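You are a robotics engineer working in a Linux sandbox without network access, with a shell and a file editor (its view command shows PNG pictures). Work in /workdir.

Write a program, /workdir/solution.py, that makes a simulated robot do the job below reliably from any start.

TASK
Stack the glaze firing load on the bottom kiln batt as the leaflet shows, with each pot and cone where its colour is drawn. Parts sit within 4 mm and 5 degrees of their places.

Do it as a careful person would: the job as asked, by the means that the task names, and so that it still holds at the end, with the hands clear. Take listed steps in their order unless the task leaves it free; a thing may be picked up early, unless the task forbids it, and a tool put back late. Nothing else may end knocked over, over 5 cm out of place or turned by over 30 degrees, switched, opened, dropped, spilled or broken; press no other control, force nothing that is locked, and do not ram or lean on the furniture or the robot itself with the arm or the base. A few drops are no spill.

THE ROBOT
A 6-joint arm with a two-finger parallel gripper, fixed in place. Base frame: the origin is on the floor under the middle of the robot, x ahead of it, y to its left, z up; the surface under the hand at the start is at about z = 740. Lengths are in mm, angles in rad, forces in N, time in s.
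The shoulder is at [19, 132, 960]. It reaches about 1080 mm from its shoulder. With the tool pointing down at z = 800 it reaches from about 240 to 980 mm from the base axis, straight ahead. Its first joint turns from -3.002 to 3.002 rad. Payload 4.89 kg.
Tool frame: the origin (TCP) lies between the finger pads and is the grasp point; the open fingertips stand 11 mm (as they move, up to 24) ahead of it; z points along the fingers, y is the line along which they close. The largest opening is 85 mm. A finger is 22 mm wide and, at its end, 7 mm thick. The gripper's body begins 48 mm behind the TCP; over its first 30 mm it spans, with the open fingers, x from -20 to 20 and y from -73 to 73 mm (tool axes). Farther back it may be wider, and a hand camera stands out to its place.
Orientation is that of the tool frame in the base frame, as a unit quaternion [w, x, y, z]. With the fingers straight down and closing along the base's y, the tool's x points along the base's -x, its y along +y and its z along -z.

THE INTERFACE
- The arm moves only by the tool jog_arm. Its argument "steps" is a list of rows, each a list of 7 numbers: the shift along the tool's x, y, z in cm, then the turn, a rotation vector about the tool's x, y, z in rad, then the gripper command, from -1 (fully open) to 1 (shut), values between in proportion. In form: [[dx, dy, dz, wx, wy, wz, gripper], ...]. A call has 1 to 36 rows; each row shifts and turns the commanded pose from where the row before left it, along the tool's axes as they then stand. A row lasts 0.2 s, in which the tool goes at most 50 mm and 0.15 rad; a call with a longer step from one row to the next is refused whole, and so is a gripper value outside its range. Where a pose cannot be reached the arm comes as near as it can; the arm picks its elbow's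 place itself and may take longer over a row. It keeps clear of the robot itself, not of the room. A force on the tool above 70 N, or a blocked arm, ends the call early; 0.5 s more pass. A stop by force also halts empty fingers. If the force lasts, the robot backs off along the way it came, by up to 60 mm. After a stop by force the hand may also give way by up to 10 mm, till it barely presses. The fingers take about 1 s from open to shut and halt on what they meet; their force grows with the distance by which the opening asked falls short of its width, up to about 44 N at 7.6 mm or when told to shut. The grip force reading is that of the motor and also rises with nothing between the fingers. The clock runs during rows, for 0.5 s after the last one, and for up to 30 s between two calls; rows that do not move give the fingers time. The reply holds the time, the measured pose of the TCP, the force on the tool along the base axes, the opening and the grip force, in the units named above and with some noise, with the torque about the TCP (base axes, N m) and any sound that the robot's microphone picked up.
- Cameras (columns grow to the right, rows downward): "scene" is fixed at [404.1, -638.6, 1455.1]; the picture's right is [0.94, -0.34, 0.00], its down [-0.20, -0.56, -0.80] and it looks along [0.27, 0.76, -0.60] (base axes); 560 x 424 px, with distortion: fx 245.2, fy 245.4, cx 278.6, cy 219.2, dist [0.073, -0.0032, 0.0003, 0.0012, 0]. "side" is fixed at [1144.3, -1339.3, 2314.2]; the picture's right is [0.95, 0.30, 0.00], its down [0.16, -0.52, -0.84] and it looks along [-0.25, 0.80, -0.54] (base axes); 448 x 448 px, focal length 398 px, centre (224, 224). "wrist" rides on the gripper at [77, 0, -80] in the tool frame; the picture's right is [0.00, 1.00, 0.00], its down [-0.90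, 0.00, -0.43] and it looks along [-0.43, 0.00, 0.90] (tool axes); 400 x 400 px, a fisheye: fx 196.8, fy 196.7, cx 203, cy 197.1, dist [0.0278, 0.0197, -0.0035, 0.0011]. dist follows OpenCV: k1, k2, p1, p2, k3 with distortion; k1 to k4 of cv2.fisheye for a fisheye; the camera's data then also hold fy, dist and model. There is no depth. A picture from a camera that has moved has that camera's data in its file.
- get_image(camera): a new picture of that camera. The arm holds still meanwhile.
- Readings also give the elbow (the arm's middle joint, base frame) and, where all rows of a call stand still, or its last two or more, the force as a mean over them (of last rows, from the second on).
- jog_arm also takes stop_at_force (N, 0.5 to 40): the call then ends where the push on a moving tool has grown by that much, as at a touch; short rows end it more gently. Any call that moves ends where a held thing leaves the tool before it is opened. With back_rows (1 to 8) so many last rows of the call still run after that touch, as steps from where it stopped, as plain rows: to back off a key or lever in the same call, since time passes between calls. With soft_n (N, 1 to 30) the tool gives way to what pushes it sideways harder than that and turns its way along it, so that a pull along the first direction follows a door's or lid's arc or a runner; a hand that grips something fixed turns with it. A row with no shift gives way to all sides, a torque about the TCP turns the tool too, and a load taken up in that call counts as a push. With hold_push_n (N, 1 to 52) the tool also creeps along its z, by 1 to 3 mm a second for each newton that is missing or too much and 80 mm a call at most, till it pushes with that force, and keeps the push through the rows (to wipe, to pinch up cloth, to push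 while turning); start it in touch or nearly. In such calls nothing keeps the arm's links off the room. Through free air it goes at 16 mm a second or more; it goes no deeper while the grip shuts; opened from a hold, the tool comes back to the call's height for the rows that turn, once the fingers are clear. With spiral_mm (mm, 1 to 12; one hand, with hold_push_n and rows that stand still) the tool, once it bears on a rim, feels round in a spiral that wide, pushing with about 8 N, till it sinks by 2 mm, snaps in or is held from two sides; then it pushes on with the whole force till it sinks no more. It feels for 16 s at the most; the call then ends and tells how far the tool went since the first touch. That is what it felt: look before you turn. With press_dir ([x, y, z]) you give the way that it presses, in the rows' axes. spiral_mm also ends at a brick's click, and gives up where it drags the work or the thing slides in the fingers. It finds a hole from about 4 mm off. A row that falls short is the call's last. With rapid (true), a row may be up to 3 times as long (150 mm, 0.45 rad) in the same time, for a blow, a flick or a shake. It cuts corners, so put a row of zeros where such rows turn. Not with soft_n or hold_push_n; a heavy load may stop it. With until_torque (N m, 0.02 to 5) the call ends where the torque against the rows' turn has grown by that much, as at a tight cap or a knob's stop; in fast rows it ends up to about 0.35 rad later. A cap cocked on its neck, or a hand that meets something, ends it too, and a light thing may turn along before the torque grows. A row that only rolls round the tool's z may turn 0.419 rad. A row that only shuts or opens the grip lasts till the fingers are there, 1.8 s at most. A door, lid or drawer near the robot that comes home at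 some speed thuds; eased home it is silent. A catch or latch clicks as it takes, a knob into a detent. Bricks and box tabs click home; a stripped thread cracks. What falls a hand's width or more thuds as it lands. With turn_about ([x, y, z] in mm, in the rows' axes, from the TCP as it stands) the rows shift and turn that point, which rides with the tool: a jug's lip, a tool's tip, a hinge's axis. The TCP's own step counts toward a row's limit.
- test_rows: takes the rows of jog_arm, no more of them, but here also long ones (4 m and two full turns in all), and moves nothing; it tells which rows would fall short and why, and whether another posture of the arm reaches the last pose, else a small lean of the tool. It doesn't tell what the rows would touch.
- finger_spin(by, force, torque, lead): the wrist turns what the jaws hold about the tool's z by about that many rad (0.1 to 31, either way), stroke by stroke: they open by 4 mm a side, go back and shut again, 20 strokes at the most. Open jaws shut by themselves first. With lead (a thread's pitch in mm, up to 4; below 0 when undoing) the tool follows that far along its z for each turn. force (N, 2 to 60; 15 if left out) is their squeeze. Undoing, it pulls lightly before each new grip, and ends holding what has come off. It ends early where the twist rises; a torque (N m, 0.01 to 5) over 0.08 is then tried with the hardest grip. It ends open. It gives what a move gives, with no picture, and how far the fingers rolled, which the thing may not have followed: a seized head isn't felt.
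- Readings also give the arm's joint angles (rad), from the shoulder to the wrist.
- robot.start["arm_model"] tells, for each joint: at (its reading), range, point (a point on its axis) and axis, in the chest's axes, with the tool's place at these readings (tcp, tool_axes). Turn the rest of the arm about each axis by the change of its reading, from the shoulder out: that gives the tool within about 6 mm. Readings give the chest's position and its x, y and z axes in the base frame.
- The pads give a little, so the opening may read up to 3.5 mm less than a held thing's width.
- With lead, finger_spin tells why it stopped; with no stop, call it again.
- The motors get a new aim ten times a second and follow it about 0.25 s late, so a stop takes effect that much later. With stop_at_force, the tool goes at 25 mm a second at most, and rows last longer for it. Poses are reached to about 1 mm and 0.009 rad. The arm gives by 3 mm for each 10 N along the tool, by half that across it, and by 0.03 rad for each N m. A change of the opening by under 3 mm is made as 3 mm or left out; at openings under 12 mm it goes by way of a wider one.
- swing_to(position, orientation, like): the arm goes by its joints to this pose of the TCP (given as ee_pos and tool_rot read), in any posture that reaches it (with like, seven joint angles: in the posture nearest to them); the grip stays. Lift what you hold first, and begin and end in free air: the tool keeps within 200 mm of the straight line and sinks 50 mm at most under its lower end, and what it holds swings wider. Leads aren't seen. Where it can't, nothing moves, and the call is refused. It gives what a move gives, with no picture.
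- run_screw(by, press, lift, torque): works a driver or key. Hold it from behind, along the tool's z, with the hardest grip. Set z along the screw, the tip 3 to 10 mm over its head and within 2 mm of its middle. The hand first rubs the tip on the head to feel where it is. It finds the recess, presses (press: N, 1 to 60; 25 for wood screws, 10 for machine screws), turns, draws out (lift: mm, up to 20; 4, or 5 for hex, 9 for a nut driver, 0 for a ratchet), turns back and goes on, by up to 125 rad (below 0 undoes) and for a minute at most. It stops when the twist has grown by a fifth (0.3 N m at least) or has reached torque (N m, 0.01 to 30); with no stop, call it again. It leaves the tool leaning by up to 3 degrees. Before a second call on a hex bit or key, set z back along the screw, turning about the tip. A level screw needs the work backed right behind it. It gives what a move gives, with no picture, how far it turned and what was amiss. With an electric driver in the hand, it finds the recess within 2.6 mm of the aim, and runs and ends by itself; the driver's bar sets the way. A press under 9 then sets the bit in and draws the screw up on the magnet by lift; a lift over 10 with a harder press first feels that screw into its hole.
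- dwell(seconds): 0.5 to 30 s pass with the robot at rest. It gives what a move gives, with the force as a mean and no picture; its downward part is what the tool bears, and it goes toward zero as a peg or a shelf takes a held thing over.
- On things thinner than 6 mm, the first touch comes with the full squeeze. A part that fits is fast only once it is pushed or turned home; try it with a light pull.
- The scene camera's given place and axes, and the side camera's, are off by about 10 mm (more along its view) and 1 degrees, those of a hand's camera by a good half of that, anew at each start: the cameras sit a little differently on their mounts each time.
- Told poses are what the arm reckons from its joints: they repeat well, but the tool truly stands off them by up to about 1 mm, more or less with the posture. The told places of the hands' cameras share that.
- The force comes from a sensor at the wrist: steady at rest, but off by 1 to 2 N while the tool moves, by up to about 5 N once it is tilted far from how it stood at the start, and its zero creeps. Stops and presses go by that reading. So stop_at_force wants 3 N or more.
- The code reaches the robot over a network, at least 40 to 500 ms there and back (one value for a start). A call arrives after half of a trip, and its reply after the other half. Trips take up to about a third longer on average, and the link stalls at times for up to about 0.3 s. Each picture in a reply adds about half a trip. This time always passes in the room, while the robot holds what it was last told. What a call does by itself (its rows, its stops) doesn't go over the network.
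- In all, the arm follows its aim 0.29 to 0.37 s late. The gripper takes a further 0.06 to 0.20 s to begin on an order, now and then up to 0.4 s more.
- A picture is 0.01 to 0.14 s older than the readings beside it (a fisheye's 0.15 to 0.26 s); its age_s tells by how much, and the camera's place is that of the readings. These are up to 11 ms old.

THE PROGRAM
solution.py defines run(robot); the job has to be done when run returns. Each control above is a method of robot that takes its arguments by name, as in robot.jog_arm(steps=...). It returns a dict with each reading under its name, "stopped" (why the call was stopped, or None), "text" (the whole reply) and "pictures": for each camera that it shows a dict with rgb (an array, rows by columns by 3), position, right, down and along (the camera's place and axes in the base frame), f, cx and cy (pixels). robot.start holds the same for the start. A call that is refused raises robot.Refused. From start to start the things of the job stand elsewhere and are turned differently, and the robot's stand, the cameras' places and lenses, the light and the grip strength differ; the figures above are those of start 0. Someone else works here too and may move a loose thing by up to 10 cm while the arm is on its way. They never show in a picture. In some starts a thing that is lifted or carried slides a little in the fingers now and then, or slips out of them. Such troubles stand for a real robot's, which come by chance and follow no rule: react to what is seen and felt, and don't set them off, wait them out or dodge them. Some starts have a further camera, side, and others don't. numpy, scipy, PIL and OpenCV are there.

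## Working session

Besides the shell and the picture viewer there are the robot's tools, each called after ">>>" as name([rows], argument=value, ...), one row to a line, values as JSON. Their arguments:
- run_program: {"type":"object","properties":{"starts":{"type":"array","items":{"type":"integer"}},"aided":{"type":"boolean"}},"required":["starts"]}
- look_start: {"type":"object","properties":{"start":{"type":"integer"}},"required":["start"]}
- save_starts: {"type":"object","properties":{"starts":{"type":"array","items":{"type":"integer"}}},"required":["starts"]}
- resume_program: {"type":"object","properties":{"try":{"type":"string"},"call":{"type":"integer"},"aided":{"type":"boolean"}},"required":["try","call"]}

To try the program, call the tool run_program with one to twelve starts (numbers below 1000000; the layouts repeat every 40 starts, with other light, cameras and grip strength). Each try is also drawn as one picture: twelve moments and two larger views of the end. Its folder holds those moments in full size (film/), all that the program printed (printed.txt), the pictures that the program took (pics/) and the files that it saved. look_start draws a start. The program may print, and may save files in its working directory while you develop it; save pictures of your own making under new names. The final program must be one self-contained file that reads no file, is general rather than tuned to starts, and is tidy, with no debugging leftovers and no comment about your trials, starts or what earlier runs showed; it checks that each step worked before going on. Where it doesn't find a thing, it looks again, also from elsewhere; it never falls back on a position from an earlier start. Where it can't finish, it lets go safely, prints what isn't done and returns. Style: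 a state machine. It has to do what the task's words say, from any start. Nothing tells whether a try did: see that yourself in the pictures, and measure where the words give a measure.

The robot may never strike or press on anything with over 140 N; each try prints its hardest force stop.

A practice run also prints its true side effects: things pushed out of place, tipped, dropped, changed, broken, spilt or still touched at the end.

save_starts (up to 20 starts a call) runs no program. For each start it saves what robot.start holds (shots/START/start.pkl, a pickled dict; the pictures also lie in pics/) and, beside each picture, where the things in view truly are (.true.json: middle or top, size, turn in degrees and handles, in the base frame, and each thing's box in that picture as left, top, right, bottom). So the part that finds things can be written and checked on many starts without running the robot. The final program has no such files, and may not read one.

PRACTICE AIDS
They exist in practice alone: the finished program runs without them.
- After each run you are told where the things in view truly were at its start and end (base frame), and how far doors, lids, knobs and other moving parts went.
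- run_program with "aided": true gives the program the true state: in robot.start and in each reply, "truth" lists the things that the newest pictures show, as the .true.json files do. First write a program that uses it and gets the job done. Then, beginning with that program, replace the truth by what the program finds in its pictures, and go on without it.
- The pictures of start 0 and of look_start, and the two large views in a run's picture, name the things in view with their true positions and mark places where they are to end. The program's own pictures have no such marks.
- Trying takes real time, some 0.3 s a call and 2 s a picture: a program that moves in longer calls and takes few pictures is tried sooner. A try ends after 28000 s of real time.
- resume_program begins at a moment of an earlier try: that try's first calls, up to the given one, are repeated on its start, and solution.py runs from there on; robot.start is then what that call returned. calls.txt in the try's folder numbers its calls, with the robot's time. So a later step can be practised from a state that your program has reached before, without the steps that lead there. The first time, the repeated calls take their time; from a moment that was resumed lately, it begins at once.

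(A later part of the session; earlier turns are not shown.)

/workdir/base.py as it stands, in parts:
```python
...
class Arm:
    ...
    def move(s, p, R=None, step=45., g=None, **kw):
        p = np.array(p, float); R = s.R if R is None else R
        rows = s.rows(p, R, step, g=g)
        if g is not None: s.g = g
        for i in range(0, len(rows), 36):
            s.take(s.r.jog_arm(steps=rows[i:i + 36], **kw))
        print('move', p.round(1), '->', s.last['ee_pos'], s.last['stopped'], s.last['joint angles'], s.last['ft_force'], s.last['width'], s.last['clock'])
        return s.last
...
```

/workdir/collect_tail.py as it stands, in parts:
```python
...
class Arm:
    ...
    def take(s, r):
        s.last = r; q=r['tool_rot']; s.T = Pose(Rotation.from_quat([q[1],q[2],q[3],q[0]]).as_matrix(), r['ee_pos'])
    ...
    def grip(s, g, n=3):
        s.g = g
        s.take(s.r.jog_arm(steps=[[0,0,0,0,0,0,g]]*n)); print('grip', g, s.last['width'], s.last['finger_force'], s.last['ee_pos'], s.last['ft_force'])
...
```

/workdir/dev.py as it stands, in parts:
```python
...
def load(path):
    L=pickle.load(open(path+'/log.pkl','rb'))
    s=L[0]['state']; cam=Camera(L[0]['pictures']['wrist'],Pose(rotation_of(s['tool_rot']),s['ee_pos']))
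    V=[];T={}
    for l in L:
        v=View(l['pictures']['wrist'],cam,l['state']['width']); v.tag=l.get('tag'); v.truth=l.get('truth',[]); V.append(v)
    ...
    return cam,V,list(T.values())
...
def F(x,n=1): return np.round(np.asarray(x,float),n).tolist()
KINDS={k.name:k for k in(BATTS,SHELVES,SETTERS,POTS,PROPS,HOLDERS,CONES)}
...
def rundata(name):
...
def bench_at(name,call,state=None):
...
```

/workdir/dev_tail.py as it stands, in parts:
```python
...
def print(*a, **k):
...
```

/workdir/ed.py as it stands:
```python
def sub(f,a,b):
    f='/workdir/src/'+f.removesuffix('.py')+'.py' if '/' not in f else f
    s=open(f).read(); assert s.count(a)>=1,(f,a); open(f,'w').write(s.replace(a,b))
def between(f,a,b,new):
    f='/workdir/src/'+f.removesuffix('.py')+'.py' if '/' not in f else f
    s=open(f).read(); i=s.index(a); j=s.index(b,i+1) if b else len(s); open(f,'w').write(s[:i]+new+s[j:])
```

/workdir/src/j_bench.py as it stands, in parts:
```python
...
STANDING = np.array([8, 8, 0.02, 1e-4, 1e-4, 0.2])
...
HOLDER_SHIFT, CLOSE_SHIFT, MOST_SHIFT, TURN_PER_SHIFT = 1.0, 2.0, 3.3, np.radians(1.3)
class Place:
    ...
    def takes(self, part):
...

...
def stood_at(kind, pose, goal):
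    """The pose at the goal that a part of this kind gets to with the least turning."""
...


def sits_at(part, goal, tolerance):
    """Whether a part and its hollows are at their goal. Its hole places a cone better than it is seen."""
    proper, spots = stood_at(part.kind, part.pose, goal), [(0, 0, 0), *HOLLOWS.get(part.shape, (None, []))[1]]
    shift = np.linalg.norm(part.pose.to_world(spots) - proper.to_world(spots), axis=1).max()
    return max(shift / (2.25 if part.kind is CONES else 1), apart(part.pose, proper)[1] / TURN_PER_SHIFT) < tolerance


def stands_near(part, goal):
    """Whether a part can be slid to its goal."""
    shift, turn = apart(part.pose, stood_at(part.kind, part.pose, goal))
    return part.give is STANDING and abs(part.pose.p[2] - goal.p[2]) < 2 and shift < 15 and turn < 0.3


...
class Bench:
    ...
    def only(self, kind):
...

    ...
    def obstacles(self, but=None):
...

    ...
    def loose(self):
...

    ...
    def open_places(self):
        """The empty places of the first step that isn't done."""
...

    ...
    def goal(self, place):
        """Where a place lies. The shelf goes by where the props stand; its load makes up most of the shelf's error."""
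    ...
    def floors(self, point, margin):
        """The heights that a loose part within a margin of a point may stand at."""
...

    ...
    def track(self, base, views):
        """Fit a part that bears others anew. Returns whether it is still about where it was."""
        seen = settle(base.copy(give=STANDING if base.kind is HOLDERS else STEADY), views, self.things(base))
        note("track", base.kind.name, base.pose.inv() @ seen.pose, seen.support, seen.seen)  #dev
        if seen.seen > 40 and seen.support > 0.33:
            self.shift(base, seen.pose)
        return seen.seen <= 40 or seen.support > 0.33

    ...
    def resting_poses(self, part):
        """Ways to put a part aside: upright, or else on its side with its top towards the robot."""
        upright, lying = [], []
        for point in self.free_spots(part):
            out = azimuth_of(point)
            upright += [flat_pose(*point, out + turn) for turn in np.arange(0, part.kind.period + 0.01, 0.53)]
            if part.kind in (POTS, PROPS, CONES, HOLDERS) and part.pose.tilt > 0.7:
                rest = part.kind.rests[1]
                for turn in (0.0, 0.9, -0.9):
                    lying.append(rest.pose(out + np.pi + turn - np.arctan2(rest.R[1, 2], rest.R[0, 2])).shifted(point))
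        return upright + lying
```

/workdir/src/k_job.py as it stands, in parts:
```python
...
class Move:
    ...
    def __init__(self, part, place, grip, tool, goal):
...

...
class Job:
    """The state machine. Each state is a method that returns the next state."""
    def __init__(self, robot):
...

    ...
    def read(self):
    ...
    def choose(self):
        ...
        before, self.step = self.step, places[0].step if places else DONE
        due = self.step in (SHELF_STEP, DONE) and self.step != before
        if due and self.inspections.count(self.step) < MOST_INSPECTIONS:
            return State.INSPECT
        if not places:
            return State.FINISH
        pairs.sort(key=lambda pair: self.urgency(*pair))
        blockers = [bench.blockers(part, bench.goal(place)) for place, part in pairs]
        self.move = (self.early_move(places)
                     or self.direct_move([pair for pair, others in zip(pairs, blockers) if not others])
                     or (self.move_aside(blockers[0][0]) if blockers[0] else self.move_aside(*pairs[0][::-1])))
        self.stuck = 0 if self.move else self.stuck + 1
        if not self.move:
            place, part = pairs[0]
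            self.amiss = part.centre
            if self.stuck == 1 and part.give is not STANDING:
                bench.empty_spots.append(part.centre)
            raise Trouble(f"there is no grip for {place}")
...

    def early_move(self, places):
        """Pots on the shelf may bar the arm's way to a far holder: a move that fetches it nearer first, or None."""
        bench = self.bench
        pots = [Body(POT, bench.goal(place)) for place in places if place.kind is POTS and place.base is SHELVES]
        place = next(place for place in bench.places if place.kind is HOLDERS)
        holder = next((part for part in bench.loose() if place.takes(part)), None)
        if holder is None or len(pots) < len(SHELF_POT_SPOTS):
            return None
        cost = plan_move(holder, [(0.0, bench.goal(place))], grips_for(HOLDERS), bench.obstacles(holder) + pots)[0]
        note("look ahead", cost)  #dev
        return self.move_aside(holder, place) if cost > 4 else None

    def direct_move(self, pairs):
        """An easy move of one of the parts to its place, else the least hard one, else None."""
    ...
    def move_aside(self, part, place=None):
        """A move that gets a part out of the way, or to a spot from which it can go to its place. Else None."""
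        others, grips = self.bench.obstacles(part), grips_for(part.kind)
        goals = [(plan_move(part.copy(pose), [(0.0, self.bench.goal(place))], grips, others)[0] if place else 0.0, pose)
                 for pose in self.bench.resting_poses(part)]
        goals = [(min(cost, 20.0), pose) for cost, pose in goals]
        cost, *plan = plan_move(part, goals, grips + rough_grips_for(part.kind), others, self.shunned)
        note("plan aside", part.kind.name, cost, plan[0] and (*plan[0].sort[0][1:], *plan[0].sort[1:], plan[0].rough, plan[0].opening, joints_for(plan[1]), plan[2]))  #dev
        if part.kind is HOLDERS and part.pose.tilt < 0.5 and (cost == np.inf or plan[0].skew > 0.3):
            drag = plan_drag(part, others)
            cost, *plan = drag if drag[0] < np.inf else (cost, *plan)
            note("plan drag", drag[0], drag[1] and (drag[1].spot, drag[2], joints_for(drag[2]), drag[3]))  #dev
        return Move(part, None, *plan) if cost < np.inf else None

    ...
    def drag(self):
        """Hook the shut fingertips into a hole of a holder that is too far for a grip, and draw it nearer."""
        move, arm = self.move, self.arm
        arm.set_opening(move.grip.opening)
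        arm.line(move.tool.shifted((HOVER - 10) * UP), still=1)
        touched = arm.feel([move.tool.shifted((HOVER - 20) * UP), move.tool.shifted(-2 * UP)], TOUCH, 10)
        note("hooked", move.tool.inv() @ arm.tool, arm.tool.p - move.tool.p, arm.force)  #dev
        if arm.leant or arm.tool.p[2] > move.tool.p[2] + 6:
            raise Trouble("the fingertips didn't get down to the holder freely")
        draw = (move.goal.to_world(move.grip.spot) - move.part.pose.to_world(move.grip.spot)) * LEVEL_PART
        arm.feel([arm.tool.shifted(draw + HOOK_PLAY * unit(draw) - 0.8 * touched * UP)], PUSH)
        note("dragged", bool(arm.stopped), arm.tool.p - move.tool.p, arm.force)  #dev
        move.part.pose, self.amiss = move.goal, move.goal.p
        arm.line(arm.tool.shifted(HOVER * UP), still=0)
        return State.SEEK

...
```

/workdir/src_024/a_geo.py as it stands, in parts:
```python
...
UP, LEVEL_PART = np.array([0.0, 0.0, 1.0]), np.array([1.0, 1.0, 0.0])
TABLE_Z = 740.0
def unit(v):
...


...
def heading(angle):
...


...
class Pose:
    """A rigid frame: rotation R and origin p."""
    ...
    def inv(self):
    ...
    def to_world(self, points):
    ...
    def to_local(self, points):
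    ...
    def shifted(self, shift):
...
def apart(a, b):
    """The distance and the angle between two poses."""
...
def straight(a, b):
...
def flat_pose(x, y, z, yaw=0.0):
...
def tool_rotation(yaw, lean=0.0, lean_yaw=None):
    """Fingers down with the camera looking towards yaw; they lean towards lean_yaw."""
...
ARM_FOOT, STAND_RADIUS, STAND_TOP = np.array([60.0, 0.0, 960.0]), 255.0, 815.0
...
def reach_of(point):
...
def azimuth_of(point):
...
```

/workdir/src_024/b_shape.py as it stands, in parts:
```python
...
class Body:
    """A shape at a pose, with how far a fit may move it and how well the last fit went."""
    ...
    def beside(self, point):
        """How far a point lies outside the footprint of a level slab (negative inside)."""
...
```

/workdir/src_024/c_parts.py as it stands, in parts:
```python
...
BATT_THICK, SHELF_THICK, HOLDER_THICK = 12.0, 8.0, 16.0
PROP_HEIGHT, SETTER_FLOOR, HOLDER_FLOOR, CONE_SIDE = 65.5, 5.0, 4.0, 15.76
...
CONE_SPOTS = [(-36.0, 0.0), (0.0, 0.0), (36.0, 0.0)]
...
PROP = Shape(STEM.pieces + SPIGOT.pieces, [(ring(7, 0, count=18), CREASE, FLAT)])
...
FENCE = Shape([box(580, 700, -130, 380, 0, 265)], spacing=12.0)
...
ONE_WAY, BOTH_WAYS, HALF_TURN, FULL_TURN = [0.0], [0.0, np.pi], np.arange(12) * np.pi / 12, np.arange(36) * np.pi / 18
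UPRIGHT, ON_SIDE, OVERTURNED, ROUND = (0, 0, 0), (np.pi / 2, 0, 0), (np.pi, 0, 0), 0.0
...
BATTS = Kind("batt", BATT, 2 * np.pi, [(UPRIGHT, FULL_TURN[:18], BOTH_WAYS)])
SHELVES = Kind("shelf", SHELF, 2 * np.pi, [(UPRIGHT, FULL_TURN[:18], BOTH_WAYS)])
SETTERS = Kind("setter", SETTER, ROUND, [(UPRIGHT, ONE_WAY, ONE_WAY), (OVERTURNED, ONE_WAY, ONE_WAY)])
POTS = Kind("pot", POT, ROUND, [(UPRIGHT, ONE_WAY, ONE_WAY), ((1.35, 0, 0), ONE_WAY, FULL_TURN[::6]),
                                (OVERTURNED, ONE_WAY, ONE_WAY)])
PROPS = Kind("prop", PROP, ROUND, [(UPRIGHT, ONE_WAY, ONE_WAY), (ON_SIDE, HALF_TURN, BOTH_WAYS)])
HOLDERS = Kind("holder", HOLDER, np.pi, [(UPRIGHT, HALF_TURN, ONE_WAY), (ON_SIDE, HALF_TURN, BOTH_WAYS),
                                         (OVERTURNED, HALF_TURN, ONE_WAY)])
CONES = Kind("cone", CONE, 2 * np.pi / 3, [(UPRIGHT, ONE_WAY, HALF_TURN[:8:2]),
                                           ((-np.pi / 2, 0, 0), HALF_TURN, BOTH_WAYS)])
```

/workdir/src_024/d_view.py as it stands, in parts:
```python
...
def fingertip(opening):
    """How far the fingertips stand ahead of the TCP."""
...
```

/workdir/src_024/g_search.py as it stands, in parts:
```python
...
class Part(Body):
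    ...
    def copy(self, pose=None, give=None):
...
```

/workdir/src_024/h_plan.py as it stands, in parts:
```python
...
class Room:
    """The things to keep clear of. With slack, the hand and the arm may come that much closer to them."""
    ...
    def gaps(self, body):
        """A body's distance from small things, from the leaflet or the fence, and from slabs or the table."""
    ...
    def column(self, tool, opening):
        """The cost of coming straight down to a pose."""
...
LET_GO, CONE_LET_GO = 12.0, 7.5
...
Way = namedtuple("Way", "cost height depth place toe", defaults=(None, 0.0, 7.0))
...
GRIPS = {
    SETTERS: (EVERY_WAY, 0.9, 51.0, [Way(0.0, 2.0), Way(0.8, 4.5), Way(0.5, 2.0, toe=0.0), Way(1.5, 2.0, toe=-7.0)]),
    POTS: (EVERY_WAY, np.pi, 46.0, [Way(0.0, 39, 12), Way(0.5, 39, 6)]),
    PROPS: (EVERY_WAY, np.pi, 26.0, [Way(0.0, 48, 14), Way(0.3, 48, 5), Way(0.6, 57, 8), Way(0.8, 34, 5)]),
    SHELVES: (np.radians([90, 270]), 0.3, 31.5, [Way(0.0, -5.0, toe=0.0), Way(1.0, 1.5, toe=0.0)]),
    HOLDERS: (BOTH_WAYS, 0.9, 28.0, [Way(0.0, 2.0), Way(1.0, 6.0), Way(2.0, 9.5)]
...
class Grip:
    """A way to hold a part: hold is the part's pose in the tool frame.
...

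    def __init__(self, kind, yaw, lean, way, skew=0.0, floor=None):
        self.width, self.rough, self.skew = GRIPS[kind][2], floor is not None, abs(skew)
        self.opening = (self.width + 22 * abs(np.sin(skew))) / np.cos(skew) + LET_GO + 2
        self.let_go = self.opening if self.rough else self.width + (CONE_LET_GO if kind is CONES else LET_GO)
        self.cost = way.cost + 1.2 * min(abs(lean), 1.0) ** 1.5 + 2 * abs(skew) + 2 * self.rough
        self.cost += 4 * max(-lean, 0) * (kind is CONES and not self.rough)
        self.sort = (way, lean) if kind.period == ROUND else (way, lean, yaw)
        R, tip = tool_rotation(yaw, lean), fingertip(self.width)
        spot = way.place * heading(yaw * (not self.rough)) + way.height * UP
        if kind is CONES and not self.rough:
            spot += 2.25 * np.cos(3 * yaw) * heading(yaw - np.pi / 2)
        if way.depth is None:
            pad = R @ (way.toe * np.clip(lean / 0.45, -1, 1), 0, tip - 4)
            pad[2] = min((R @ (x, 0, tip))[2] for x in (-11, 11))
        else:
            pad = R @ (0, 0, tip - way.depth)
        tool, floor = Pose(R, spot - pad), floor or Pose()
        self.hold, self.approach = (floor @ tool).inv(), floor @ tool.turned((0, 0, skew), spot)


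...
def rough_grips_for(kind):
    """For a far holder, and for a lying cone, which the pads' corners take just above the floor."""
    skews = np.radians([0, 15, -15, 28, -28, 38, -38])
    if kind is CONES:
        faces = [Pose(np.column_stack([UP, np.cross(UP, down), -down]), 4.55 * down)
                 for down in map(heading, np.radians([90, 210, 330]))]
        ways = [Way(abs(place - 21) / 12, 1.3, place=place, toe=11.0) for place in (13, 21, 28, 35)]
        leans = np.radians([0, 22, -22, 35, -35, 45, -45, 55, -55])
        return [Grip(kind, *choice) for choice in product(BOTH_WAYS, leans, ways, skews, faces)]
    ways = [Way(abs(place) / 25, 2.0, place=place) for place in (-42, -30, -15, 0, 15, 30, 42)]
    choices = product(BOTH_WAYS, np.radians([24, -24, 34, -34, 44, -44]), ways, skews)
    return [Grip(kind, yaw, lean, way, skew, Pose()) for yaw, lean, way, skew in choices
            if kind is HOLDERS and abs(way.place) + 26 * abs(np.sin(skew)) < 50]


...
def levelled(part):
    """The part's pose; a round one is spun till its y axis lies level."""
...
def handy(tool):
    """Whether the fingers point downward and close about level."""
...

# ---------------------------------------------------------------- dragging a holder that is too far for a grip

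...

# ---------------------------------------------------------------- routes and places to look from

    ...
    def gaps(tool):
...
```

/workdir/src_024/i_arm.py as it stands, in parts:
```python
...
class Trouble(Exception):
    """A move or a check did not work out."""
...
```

```bash
cd /workdir; export OMP_NUM_THREADS=1 OPENBLAS_NUM_THREADS=1; python - <<'E'
from ed import *
# shelf and props are placed by their studs
sub('j_bench','''    """Whether a part and its hollows are at their goal. Its hole places a cone better than it is seen."""''',
'''    """Whether a part and its hollows are at their goal. Holes, studs and spigots place it better than it is seen."""''')
sub('j_bench','''    return max(shift / (2.25 if part.kind is CONES else 1), apart(part.pose, proper)[1] / TURN_PER_SHIFT) < tolerance''',
'''    shift /= 2.25 if part.kind in (CONES, PROPS, SHELVES) else 1
    return max(shift, apart(part.pose, proper)[1] / TURN_PER_SHIFT) < tolerance''')
sub('j_bench','''    """Whether a part can be slid to its goal."""
    shift, turn = apart(part.pose, stood_at(part.kind, part.pose, goal))
    return part.give is STANDING and abs(part.pose.p[2] - goal.p[2]) < 2 and shift < 15 and turn < 0.3''',
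'''    """Whether a part can be slid to its goal. Props would lean and jam, by themselves or under the shelf."""
    shift, turn = apart(part.pose, stood_at(part.kind, part.pose, goal))
    slides = part.give is STANDING and part.kind not in (PROPS, SHELVES)
    return slides and abs(part.pose.p[2] - goal.p[2]) < 2 and shift < 15 and turn < 0.3''')
sub('j_bench','''        if seen.seen > 40 and seen.support > 0.33:
            self.shift(base, seen.pose)''','''        if seen.seen > (40 if base.kind is HOLDERS else 120) and seen.support > 0.33:
            self.shift(base, seen.pose)''')
sub('j_bench','''        """Ways to put a part aside: upright, or else on its side with its top towards the robot."""
''','''        """Ways to put a part aside: upright, or on its side with its top towards the robot; the shelf on its battens."""
        if part.kind is SHELVES:
            return [self.fixtures[0].pose @ flat_pose(0, 0, 0, turn) for turn in BOTH_WAYS]
''')
sub('k_job','''        self.move = (self.early_move(places)
''','''        self.move = (self.unshelving() or self.early_move(places)
''')
sub('k_job','''    def early_move(self, places):''','''    def unshelving(self):
        """A move that takes a badly seated shelf off the load, which is then inspected anew. Else None."""
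        bench = self.bench
        for part in bench.loose():
            if part.kind is SHELVES and bench.only(BATTS).beside(part.centre) < 30:
                self.step = None
                return self.move_aside(part)
        return None

    def early_move(self, places):''')
# a lying prop by its ends
sub('h_plan','''    def __init__(self, kind, yaw, lean, way, skew=0.0, floor=None):
        self.width, self.rough, self.skew = GRIPS[kind][2], floor is not None, abs(skew)
        self.opening = (self.width + 22 * abs(np.sin(skew))) / np.cos(skew) + LET_GO + 2''',
'''    def __init__(self, kind, yaw, lean, way, skew=0.0, floor=None, width=None):
        self.width, self.rough, self.skew = width or GRIPS[kind][2], floor is not None, abs(skew)
        self.opening = min((self.width + 22 * abs(np.sin(skew))) / np.cos(skew) + LET_GO + 2, 85.0)''')
sub('h_plan','''        self.sort = (way, lean) if kind.period == ROUND else (way, lean, yaw)''',
'''        self.sort = (way, lean) if kind.period == ROUND and not self.rough else (way, lean, yaw)''')
sub('h_plan','''    """For a far holder, and for a lying cone, which the pads' corners take just above the floor."""
    skews = np.radians([0, 15, -15, 28, -28, 38, -38])
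''','''    """For a far holder, for a lying prop by its ends, and for a lying cone by the pads' corners."""
    skews = np.radians([0, 15, -15, 28, -28, 38, -38])
    if kind is PROPS:
        floor = Pose([(0, 0, 1), (1, 0, 0), (0, 1, 0)], (-13, 0, PROP.middle[2]))
        choices = product(BOTH_WAYS, np.radians([0, 12, -12, 24, -24, 34, -34]), [Way(0.5, 2.5, toe=0.0)])
        return [Grip(kind, *choice, floor=floor, width=2 * PROP.middle[2]) for choice in choices]
''')
E
cat > t_fall.py <<'E'
"""Drop the part that is about to be moved somewhere near its way; is there a plan?"""
from dev import *
import k_job, builtins
from k_job import Job
kind=KINDS[sys.argv[1]]; seed=int(sys.argv[2]); n=int(sys.argv[3]); rng=np.random.default_rng(seed)
runs=sorted(os.path.basename(r) for p in ('019','020','021','023') for r in glob.glob(f'runs/{p}_*') if os.path.exists(r+'/states.pkl'))
def case(rng):
    while True:
        r=runs[rng.integers(len(runs))]
        S=pickle.load(open(f'runs/{r}/states.pkl','rb'))
        c=[s[0] for s in S if s[1]=='PICK' and any(p[5] and p[0]==kind.name for p in s[2]['parts'])]
        if c: break
    call=c[rng.integers(len(c))]; rundata.cache_clear()
    import dev; dev.rundata=lambda name,S=S,st=ST:(st,None,S)
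    B=bench_at(r,call,'PICK'); p=B.mine
    pl=next((q for q in B.open_places() if q.takes(p)),None)
    if pl is None: return case(rng)
    for _ in range(200):
        t=0 if rng.random()<.5 else rng.random()
        xy=(p.pose.p*(1-t)+B.goal(pl).p*t+rng.normal(0,{'prop':60,'pot':45}.get(kind.name,25),3))*LEVEL_PART
        rest=kind.rests[0 if kind in(SETTERS,HOLDERS) or (kind is POTS and rng.random()<.3) else 1]
        for floor in sorted(B.floors(xy,0))[::-1][:1]:
            pose=rest.pose(rng.uniform(0,6.28),floor).shifted(xy)
            g=Room([o for o in B.obstacles(p) if o.shape is not FENCE]).gaps(Body(kind.shape,pose.shifted(1.5*UP)))
            if min(g)>0.5 and B.area.to_local(xy)[1]>-520:
                p.pose,p.give=pose,STANDING; return r,call,B,p
    return case(rng)
ST=rundata(runs[0])[0]
for i in range(n):
    r,call,B,p=case(np.random.default_rng([seed,i])); t=time.time()
    if len(sys.argv)>4 and str(i) not in sys.argv[4:]: continue
    J=Job.__new__(Job); J.bench,J.shunned=B,[]
    pairs=[(q,p) for q in B.open_places() if q.takes(p)]
    m=J.direct_move(pairs) or J.move_aside(p,pairs[0][0])
    what='NONE' if m is None else 'direct' if m.place else 'drag' if isinstance(m.grip,Hook) else 'rough' if m.grip.rough else 'aside'
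    a=B.area.inv()@p.pose
    print(i,what,r,call,'area',F(a.to_world(kind.shape.middle),0),'axis',F(np.degrees(np.arctan2(a.R[1,2],a.R[0,2])),0),'tilt',F(np.degrees(a.tilt),0),'reach',round(reach_of(p.centre)),'gaps',F(Room(B.obstacles(p)).gaps(Body(kind.shape,p.pose.shifted(2*UP))),0),'%.0fs'%(time.time()-t),flush=True)
E
(timeout 550 python t_fall.py prop 1 90 > f_prop.txt 2>&1 &) ; timeout 550 python t_fall.py pot 1 90 > f_pot.txt 2>&1; sleep 5; for f in f_prop f_pot; do awk '{print $2}' $f.txt | sort | uniq -c | tr '\n' ' '; echo; grep -v "direct\|aside" $f.txt; done
```

```text
      1 NONE      11 aside       9 direct       1 rough 
14 NONE 023_start1184 156 area [-147.0, -202.0, 753.0] axis 79.0 tilt 90.0 reach 724 gaps [15.0, 40.0, 2.0] 15s
20 rough 020_start1088 140 area [-330.0, -27.0, 753.0] axis -1.0 tilt 90.0 reach 635 gaps [40.0, 40.0, 2.0] 23s
      3 NONE       8 aside      79 direct 
28 NONE 021_start1141 236 area [-141.0, -263.0, 760.0] axis -63.0 tilt 77.0 reach 745 gaps [40.0, 40.0, 2.0] 7s
32 NONE 021_start1146 88 area [-349.0, -181.0, 769.0] axis -140.0 tilt 77.0 reach 816 gaps [1.0, 40.0, 2.0] 14s
67 NONE 021_start1186 124 area [-46.0, -271.0, 772.0] axis 145.0 tilt 77.0 reach 818 gaps [2.0, 40.0, 2.0] 9s
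```

```bash
cd /workdir; export OMP_NUM_THREADS=1 OPENBLAS_NUM_THREADS=1; python - <<'E'
s=open('t_fall.py').read()
s=s.replace("    J=Job.__new__","""    if os.environ.get('DRAW'):
        im=np.full((500,500,3),255,np.uint8)
        for b in sorted(B.obstacles(),key=lambda b:b.top):
            for piece in b.shape.pieces:
                q=(B.area.to_local(b.pose.to_world(piece))-B.area.to_local(p.centre))[:,:2]*[1,-1]+250
                h=cv2.convexHull(q.round().astype(np.int32)); g=int(np.clip(230-(b.top-740)*1.3,60,255))
                cv2.fillConvexPoly(im,h,(0,0,255) if b is p else (g,g,g) if b not in B.loose() else (g,200,g)); cv2.polylines(im,[h],True,(0,0,0))
        d=B.area.R.T@unit((ARM_FOOT-p.centre)*LEVEL_PART); cv2.arrowedLine(im,(450,50),(int(450+40*d[0]),int(50-40*d[1])),(255,0,0),2)
        cv2.putText(im,f'{kind.name} {i}',(5,20),0,.7,(255,0,0),2); cv2.imwrite(f'v/fall_{kind.name}_{seed}_{i}.png',im); continue
    J=Job.__new__""")
open('t_fall.py','w').write(s)
E
rm -f v/fall_*; DRAW=1 python t_fall.py prop 1 21 14; DRAW=1 python t_fall.py pot 1 68 28 32 67; python - <<'E'
import cv2,glob,numpy as np
cv2.imwrite('/workdir/v/a.png',np.hstack([cv2.imread(f) for f in sorted(glob.glob('/workdir/v/fall_*'))]))
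E
cat f_prop.txt | cut -c1-140 | head -22
```

```text
0 aside 020_start1106 143 area [-190.0, -56.0, 762.0] axis 109.0 tilt 90.0 reach 640 gaps [40.0, 24.0, 2.0] 19s
1 aside 021_start1128 125 area [-52.0, -140.0, 765.0] axis -153.0 tilt 90.0 reach 719 gaps [7.0, 40.0, 2.0] 18s
2 direct 021_start1146 142 area [-314.0, -120.0, 762.0] axis -171.0 tilt 90.0 reach 746 gaps [16.0, 40.0, 2.0] 0s
3 aside 020_start1101 125 area [4.0, -162.0, 765.0] axis 87.0 tilt 90.0 reach 680 gaps [21.0, 40.0, 2.0] 17s
4 aside 021_start1141 144 area [-333.0, 124.0, 753.0] axis 124.0 tilt 90.0 reach 370 gaps [40.0, 40.0, 2.0] 17s
5 direct 023_start1178 163 area [-295.0, -47.0, 762.0] axis -104.0 tilt 90.0 reach 677 gaps [40.0, 40.0, 2.0] 1s
6 aside 021_start1186 137 area [-155.0, -176.0, 753.0] axis 59.0 tilt 90.0 reach 743 gaps [40.0, 40.0, 2.0] 16s
7 aside 023_start1168 153 area [-199.0, -88.0, 762.0] axis 114.0 tilt 90.0 reach 666 gaps [40.0, 40.0, 2.0] 17s
8 direct 019_start1042 142 area [-151.0, -113.0, 762.0] axis 156.0 tilt 90.0 reach 635 gaps [18.0, 40.0, 2.0] 0s
9 direct 020_start1083 161 area [-328.0, -123.0, 762.0] axis -7.0 tilt 90.0 reach 687 gaps [40.0, 40.0, 2.0] 1s
10 direct 019_start1067 160 area [-442.0, -39.0, 753.0] axis -68.0 tilt 90.0 reach 680 gaps [40.0, 40.0, 2.0] 0s
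11 aside 023_start1185 140 area [-194.0, -111.0, 762.0] axis -168.0 tilt 90.0 reach 637 gaps [30.0, 40.0, 2.0] 21s
12 direct 023_start1181 157 area [-453.0, -69.0, 753.0] axis -72.0 tilt 90.0 reach 596 gaps [40.0, 40.0, 2.0] 0s
13 direct 020_start1083 161 area [-350.0, -148.0, 762.0] axis -178.0 tilt 90.0 reach 718 gaps [40.0, 40.0, 2.0] 0s
14 NONE 023_start1184 156 area [-147.0, -202.0, 753.0] axis 79.0 tilt 90.0 reach 724 gaps [15.0, 40.0, 2.0] 15s
15 aside 020_start1083 161 area [110.0, -240.0, 765.0] axis 125.0 tilt 90.0 reach 797 gaps [21.0, 40.0, 2.0] 14s
16 aside 021_start1141 126 area [73.0, -75.0, 753.0] axis 153.0 tilt 90.0 reach 627 gaps [40.0, 40.0, 2.0] 18s
17 direct 021_start1186 168 area [-434.0, 56.0, 753.0] axis 40.0 tilt 90.0 reach 672 gaps [40.0, 40.0, 2.0] 1s
18 aside 020_start1095 126 area [-97.0, -177.0, 753.0] axis 134.0 tilt 90.0 reach 728 gaps [40.0, 40.0, 2.0] 23s
19 aside 019_start1046 141 area [-182.0, -156.0, 762.0] axis 63.0 tilt 90.0 reach 650 gaps [6.0, 40.0, 2.0] 15s
20 rough 020_start1088 140 area [-330.0, -27.0, 753.0] axis -1.0 tilt 90.0 reach 635 gaps [40.0, 40.0, 2.0] 23s
21 direct 021_start1141 161 area [-313.0, 106.0, 753.0] axis -111.0 tilt 90.0 reach 383 gaps [40.0, 40.0, 2.0] 0s
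```

View /workdir/v/a.png

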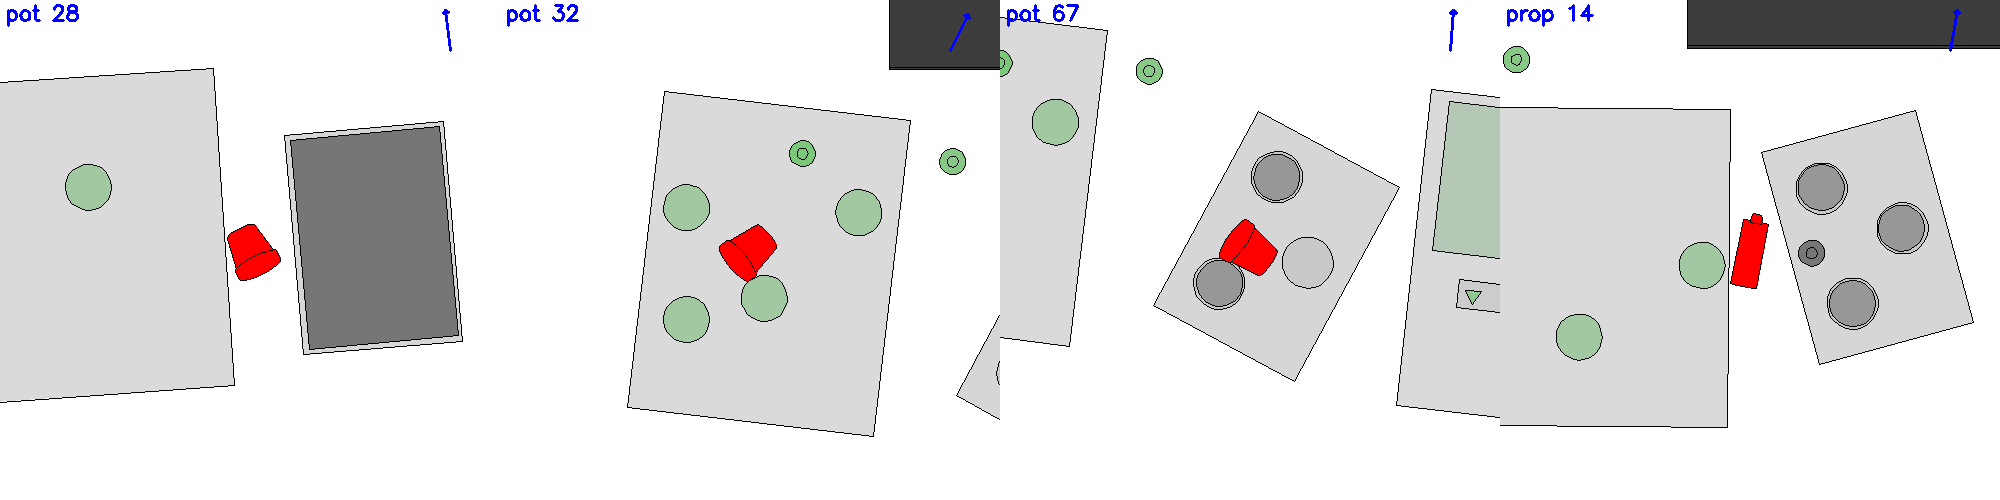

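```bash
cd /workdir; export OMP_NUM_THREADS=1 OPENBLAS_NUM_THREADS=1; python - <<'E'
from ed import *
between('h_plan','# ---------------------------------------------------------------- dragging a holder','# ---------------------------------------------------------------- routes and places','''# ---------------------------------------------------------------- dragging a part that no grip fits

# The shut fingertips in a part's hollow or pressed on its top; spot is where their lowest edge lies in its frame.
Hook = namedtuple("Hook", "spot opening hold", defaults=(1.0, None))
HOOK_PLAY, HOOK_TURNS, HOOK_LEANS = 3.0, np.arange(-0.5, 0.6, 0.125), np.arange(0.45, 0.9, 0.08)
DRAW_TURNS, DRAW_LENGTHS = np.radians([0, 25, -25, 50, -50, 75, -75, 100, -100]), (12, 20, 30, 40, 55, 70, 90)


def lies(part):
    """Whether a part lies on its side, so that it may roll."""
    return part.kind in (POTS, PROPS, CONES) and abs(part.pose.R[2, 2]) < 0.5


def hook_spots(part, x):
    """The points to set the fingertips on, with their costs; on a holder they lie by the hole at x."""
    pose, up = part.pose, part.pose.R[:, 2]
    out = heading(azimuth_of(pose.to_world((x, 0, 0))))
    if lies(part):
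        skin = pose.to_world(part.shape.skin)
        return [(0.0, skin[skin[:, 2] > part.top - 1].mean(0))]
    if part.kind is SETTERS:
        return [(0.0, pose.p + SETTER_FLOOR * up - 10 * out), (1.0, pose.p + 10.8 * up - 23 * out)]
    hole = pose.to_world((x, 0, HOLDER_THICK))
    return [(0.0, hole - 5 * up), (1.0, hole - 2 * up - 4.5 * out), (1.6, hole + x / 2.9 * pose.R[:, 0])]


def hooks_for(part, x, room):
    """The ways to set the fingertips on a part, as (cost, tightness, hook, tool); the cheapest first."""
    if lies(part):
        axis = np.arctan2(*part.pose.R[1::-1, 2])
        stances = [(lean, axis + turn, lean) for turn in BOTH_WAYS for lean in (0.0, 0.2, 0.4)]
    else:
        out = azimuth_of(part.pose.to_world((x, 0, 0)))
        stances = [(abs(turn) + abs(lean - 0.6), out + turn, lean) for turn in HOOK_TURNS for lean in HOOK_LEANS]
    options = []
    for (cost, spot), (extra, yaw, lean), back in product(hook_spots(part, x), stances, BOTH_WAYS):
        R = tool_rotation(yaw + back, lean, yaw)
        edge = R @ (-11 * np.sign(R[2, 0]) * (lean > 0), 0, fingertip(0))
        tool = Pose(R, spot - edge)
        options.append((cost + extra, room.column(tool, 0), Hook(part.pose.to_local(spot)), tool))
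    return sorted((option for option in options if option[1] < np.inf), key=lambda option: sum(option[:2]))


def trailed(pose, x, draw, length):
    """Where a part gets to when it is drawn by its middle, or at x; then it trails like a cart of that length."""
    if not x:
        return pose.shifted(draw)
    for _ in range(10):
        hook = pose.to_world((x, 0, 0)) + draw / 10
        axis = np.sign(x) * (hook - pose.to_world((x - np.sign(x) * length, 0, 0)))
        pose = flat_pose(*hook, np.arctan2(axis[1], axis[0])) @ flat_pose(-x, 0, 0)
    return pose


def hardness(part, room):
    """A quick measure of how hard it is to take a part. Where no grip fits, it goes by the reach."""
    best, pose = 8 + max(reach_of(part.pose.p) - 850, 0) / 10, levelled(part)
    for grip in (rough_grips_for if part.kind is CONES else grips_for)(part.kind)[::2]:
        tool = pose @ grip.approach
        if grip.cost < best and handy(tool) and abs(tool.R[2, 1]) < 0.3:
            best = min(best, grip.cost + room.tightness(tool, grip.opening))
    return best


def draw_ways(part, x):
    """The directions to draw a part in, with their costs: along its axis if it lies, else towards the robot."""
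    if lies(part):
        axis = np.arctan2(*part.pose.R[1::-1, 2])
        return [(2 * abs(turn), heading(axis + back + turn)) for back in BOTH_WAYS for turn in (0.0, 0.3, -0.3)]
    return [(0.4 * abs(turn), -heading(azimuth_of(part.pose.to_world((x, 0, 0))) + turn)) for turn in DRAW_TURNS]


def plan_drag(part, others):
    """The cheapest way to draw a part to where it is easier to take. Returns (cost, hook, tool at the part, goal)."""
    room, options, best = Room(others), [], (np.inf, None, None, None)
    if not (lies(part) or (part.kind in (HOLDERS, SETTERS) and part.pose.tilt < 0.5)):
        return best
    foot = part.bottom if lies(part) else part.pose.p[2]
    under = [slab for slab in room.slabs if slab.beside(part.centre) < 30 and abs(slab.top - foot) < 6]
    floor = max((slab.top for slab in under), default=TABLE_Z)
    start = part.pose if lies(part) else flat_pose(*part.pose.p[:2], floor, part.pose.yaw)

    def margins(pose):
        """From small things, from the leaflet, from slabs, and of the part's middle from the edge of its slab."""
        body = Body(part.shape, pose.shifted(3 * UP))
        return *room.gaps(body), max((-slab.beside(body.centre) for slab in under), default=40.0)

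    needed = np.minimum((14, 14, 1, 35), np.subtract(margins(start), 1))
    hooks = {x: hooks_for(part, x, room) for x, _ in (CONE_SPOTS[::2] if part.kind is HOLDERS else CONE_SPOTS[1:2])}
    for x in filter(hooks.get, hooks):
        for cost, way in draw_ways(part, x):
            for length in DRAW_LENGTHS:
                goal, *extremes = (trailed(start, x, length * way, cart) for cart in (130, 85, 900))
                left = np.min([margins(pose) for pose in extremes], axis=0)
                if np.any(left < needed):
                    break
                pushed = max(-np.sign(x) * length * way @ start.R[:, 0] - 20, 0)
                extra = cost + length / 40 + pushed / 20 + 2 * np.exp(-left[0] / 5) + hardness(part.copy(goal), room)
                options.append((extra, x, length * way, goal))
    for extra, x, draw, goal in sorted(options, key=cost_of):
        for cost, tightness, hook, tool in hooks[x]:
            if extra + cost + 2 * tightness < best[0]:
                way = [room.tightness(pose, 0) for pose in straight(tool, tool.shifted(draw))]
                cost += 2 * max(tightness, *way, room.column(tool.shifted(draw), 0))
                best = min(best, (extra + cost, hook, tool, goal), key=cost_of)
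    return best


''')
sub('k_job','''        if part.kind is HOLDERS and part.pose.tilt < 0.5 and (cost == np.inf or plan[0].skew > 0.3):''',
'''        if cost == np.inf or (part.kind is HOLDERS and plan[0].skew > 0.3):''')
sub('k_job','''"""Hook the shut fingertips into a hole of a holder that is too far for a grip, and draw it nearer."""''',
'''"""Set the shut fingertips into or onto a part that no grip fits, and draw it to where one does."""''')
sub('k_job','''raise Trouble("the fingertips didn't get down to the holder freely")''','''raise Trouble(f"the fingertips didn't get down to the {move.part.kind.name} freely")''')
s=open('t_fall.py').read()
s=s.replace("'%.0fs'%(time.time()-t),flush=True)","'%.0fs'%(time.time()-t),*([F(B.area.R.T@(m.goal.p-p.pose.p),0),F(np.degrees(m.tool.tilt),0),'then',round(hardness(p.copy(m.goal),Room(B.obstacles(p))),1)] if what=='drag' else []),flush=True)")
open('t_fall.py','w').write(s)
E
cat t_pd.py | head -20
(python t_fall.py prop 1 21 14;  python t_fall.py pot 1 68 28 32 67; timeout 400 python t_fall.py setter 1 150 | grep -v direct) > f1.txt 2>&1 & timeout 500 python t_fall.py cone 1 90 > f_cone.txt 2>&1; wait; cat f1.txt;  awk '{print $2}' f_cone.txt | sort | uniq -c | tr '\n' ' '; grep -v "direct\|aside\|rough" f_cone.txt
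```

```text
from dev import *
for a in sys.argv[1:]:
    name,call=a.split('@'); B=bench_at(name,int(call),'CHOOSE'); H=B.only(HOLDERS); obs=B.obstacles(H); t0=time.time()
    c,hook,tool,goal=plan_drag(H,obs)
    print(a,F(H.pose.p),round(c,1),hook and (F(hook.spot),F(joints_for(tool),2),'arm',round(Room(obs).arm_gap(joints_for(tool)),1),F(Room(obs).gaps(Body(hand_shape(0),tool))),F(goal.p),round(np.degrees(goal.yaw))),round(time.time()-t0))
14 drag 023_start1184 156 area [-147.0, -202.0, 753.0] axis 79.0 tilt 90.0 reach 724 gaps [15.0, 40.0, 2.0] 26s [9.0, -90.0, 0.0] 169.0 then 2.0
28 drag 021_start1141 236 area [-141.0, -263.0, 760.0] axis -63.0 tilt 77.0 reach 745 gaps [40.0, 40.0, 2.0] 18s [-5.0, 11.0, 0.0] 180.0 then 8.0
32 drag 021_start1146 88 area [-349.0, -181.0, 769.0] axis -140.0 tilt 77.0 reach 816 gaps [1.0, 40.0, 2.0] 33s [31.0, 26.0, 0.0] 180.0 then 1.5
67 drag 021_start1186 124 area [-46.0, -271.0, 772.0] axis 145.0 tilt 77.0 reach 818 gaps [2.0, 40.0, 2.0] 26s [-12.0, 16.0, 0.0] 180.0 then 2.9
49 drag 023_start1178 61 area [-251.0, -381.0, 745.0] axis 0.0 tilt 0.0 reach 977 gaps [40.0, 40.0, 1.0] 16s [50.0, 24.0, 0.0] 154.0 then 0.7
83 drag 020_start1095 74 area [-257.0, -442.0, 745.0] axis 0.0 tilt 0.0 reach 1008 gaps [40.0, 40.0, 2.0] 13s [2.0, 12.0, 0.0] 140.0 then 22.6
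110 NONE 023_start1266 74 area [-442.0, -377.0, 745.0] axis 0.0 tilt 0.0 reach 1035 gaps [40.0, 40.0, 2.0] 6s
134 NONE 020_start1106 73 area [-519.0, -333.0, 745.0] axis 0.0 tilt 0.0 reach 1035 gaps [40.0, 40.0, 2.0] 8s
      2 NONE       1 drag       6 rough 2 NONE 020_start1101 406 area [59.0, -276.0, 759.0] axis 39.0 tilt 90.0 reach 805 gaps [12.0, 40.0, 2.0] 60s
3 drag 020_start1101 287 area [219.0, -240.0, 756.0] axis 40.0 tilt 90.0 reach 842 gaps [40.0, 40.0, 2.0] 60s [-15.0, -13.0, 0.0] 180.0 then 2.7
6 NONE 021_start1186 286 area [72.0, -308.0, 747.0] axis 82.0 tilt 90.0 reach 853 gaps [32.0, 40.0, 2.0] 51s
```

```bash
cd /workdir && ls && wc -l src/*.py && cat build.py && ls runs | tail -20
```

```text
ba0.py
base.py
build.py
cal0.npy
calls.py
cam.py
collect_run.py
collect_tail.py
colours.pkl
colours2.pkl
dev.py
dev_tail.py
e1.py
e2.py
e3.py
e4.py
e5.py
ed.py
f1.txt
f_cone.txt
f_pot.txt
f_prop.txt
inject.py
lay.py
leaf0.pkl
lint.py
mkset.py
mkstates.py
n.sh
pics
pics.py
res.sh
resume_tail.py
rp.py
runs
shots
snaps.py
solution.py
src
src_009
src_011
src_012
src_013
src_014
src_017
src_018
src_019
src_020
src_021
src_023
src_024
start0
stats.py
t.py
t2.py
t_1178.py
t_2025.py
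t_bias.py
t_comp.py
t_cones.py
t_drag.py
t_dragged.py
t_early.py
t_end.py
t_fall.py
t_far.py
t_feas.py
t_gap.py
t_gap2.py
t_hand.py
t_hook.py
t_lean.py
t_model.py
t_odd.py
t_pd.py
t_plans.py
t_probe.py
t_probe2.py
t_recheck.py
t_rods.py
t_routes.py
t_search.py
t_top.py
t_touch.py
th.py
v
   178 src/a_geo.py
   135 src/b_shape.py
    94 src/c_parts.py
   180 src/d_view.py
   125 src/f_fit.py
   400 src/g_search.py
   411 src/h_plan.py
    73 src/i_arm.py
   347 src/j_bench.py
   582 src/k_job.py
  2525 total
import glob,sys,re
dev = len(sys.argv)<2 or sys.argv[1]!='final'
out=[]
for f in sorted(glob.glob('/workdir/src/[a-z]_*.py')):
    lines=[l for l in open(f).read().split('\n') if not re.match(r'from [a-z]_\w+ import \*',l) and (dev or not l.endswith('#dev'))]
    out.append('\n'.join(lines).strip('\n'))
s='\n\n\n'.join(out)+'\n'
if dev: s+=open('/workdir/dev_tail.py').read()
open('/workdir/solution.py','w').write(s); compile(s,'solution.py','exec'); print(len(s.split('\n')),'lines')
021_start1155
021_start1156
021_start1186
022_start1128
023_start1168
023_start1169
023_start1178
023_start1181
023_start1184
023_start1185
023_start1226
023_start1266
024_start2000
024_start2005
024_start2010
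024_start2015
024_start2020
024_start2025
024_start2030
024_start2035
```

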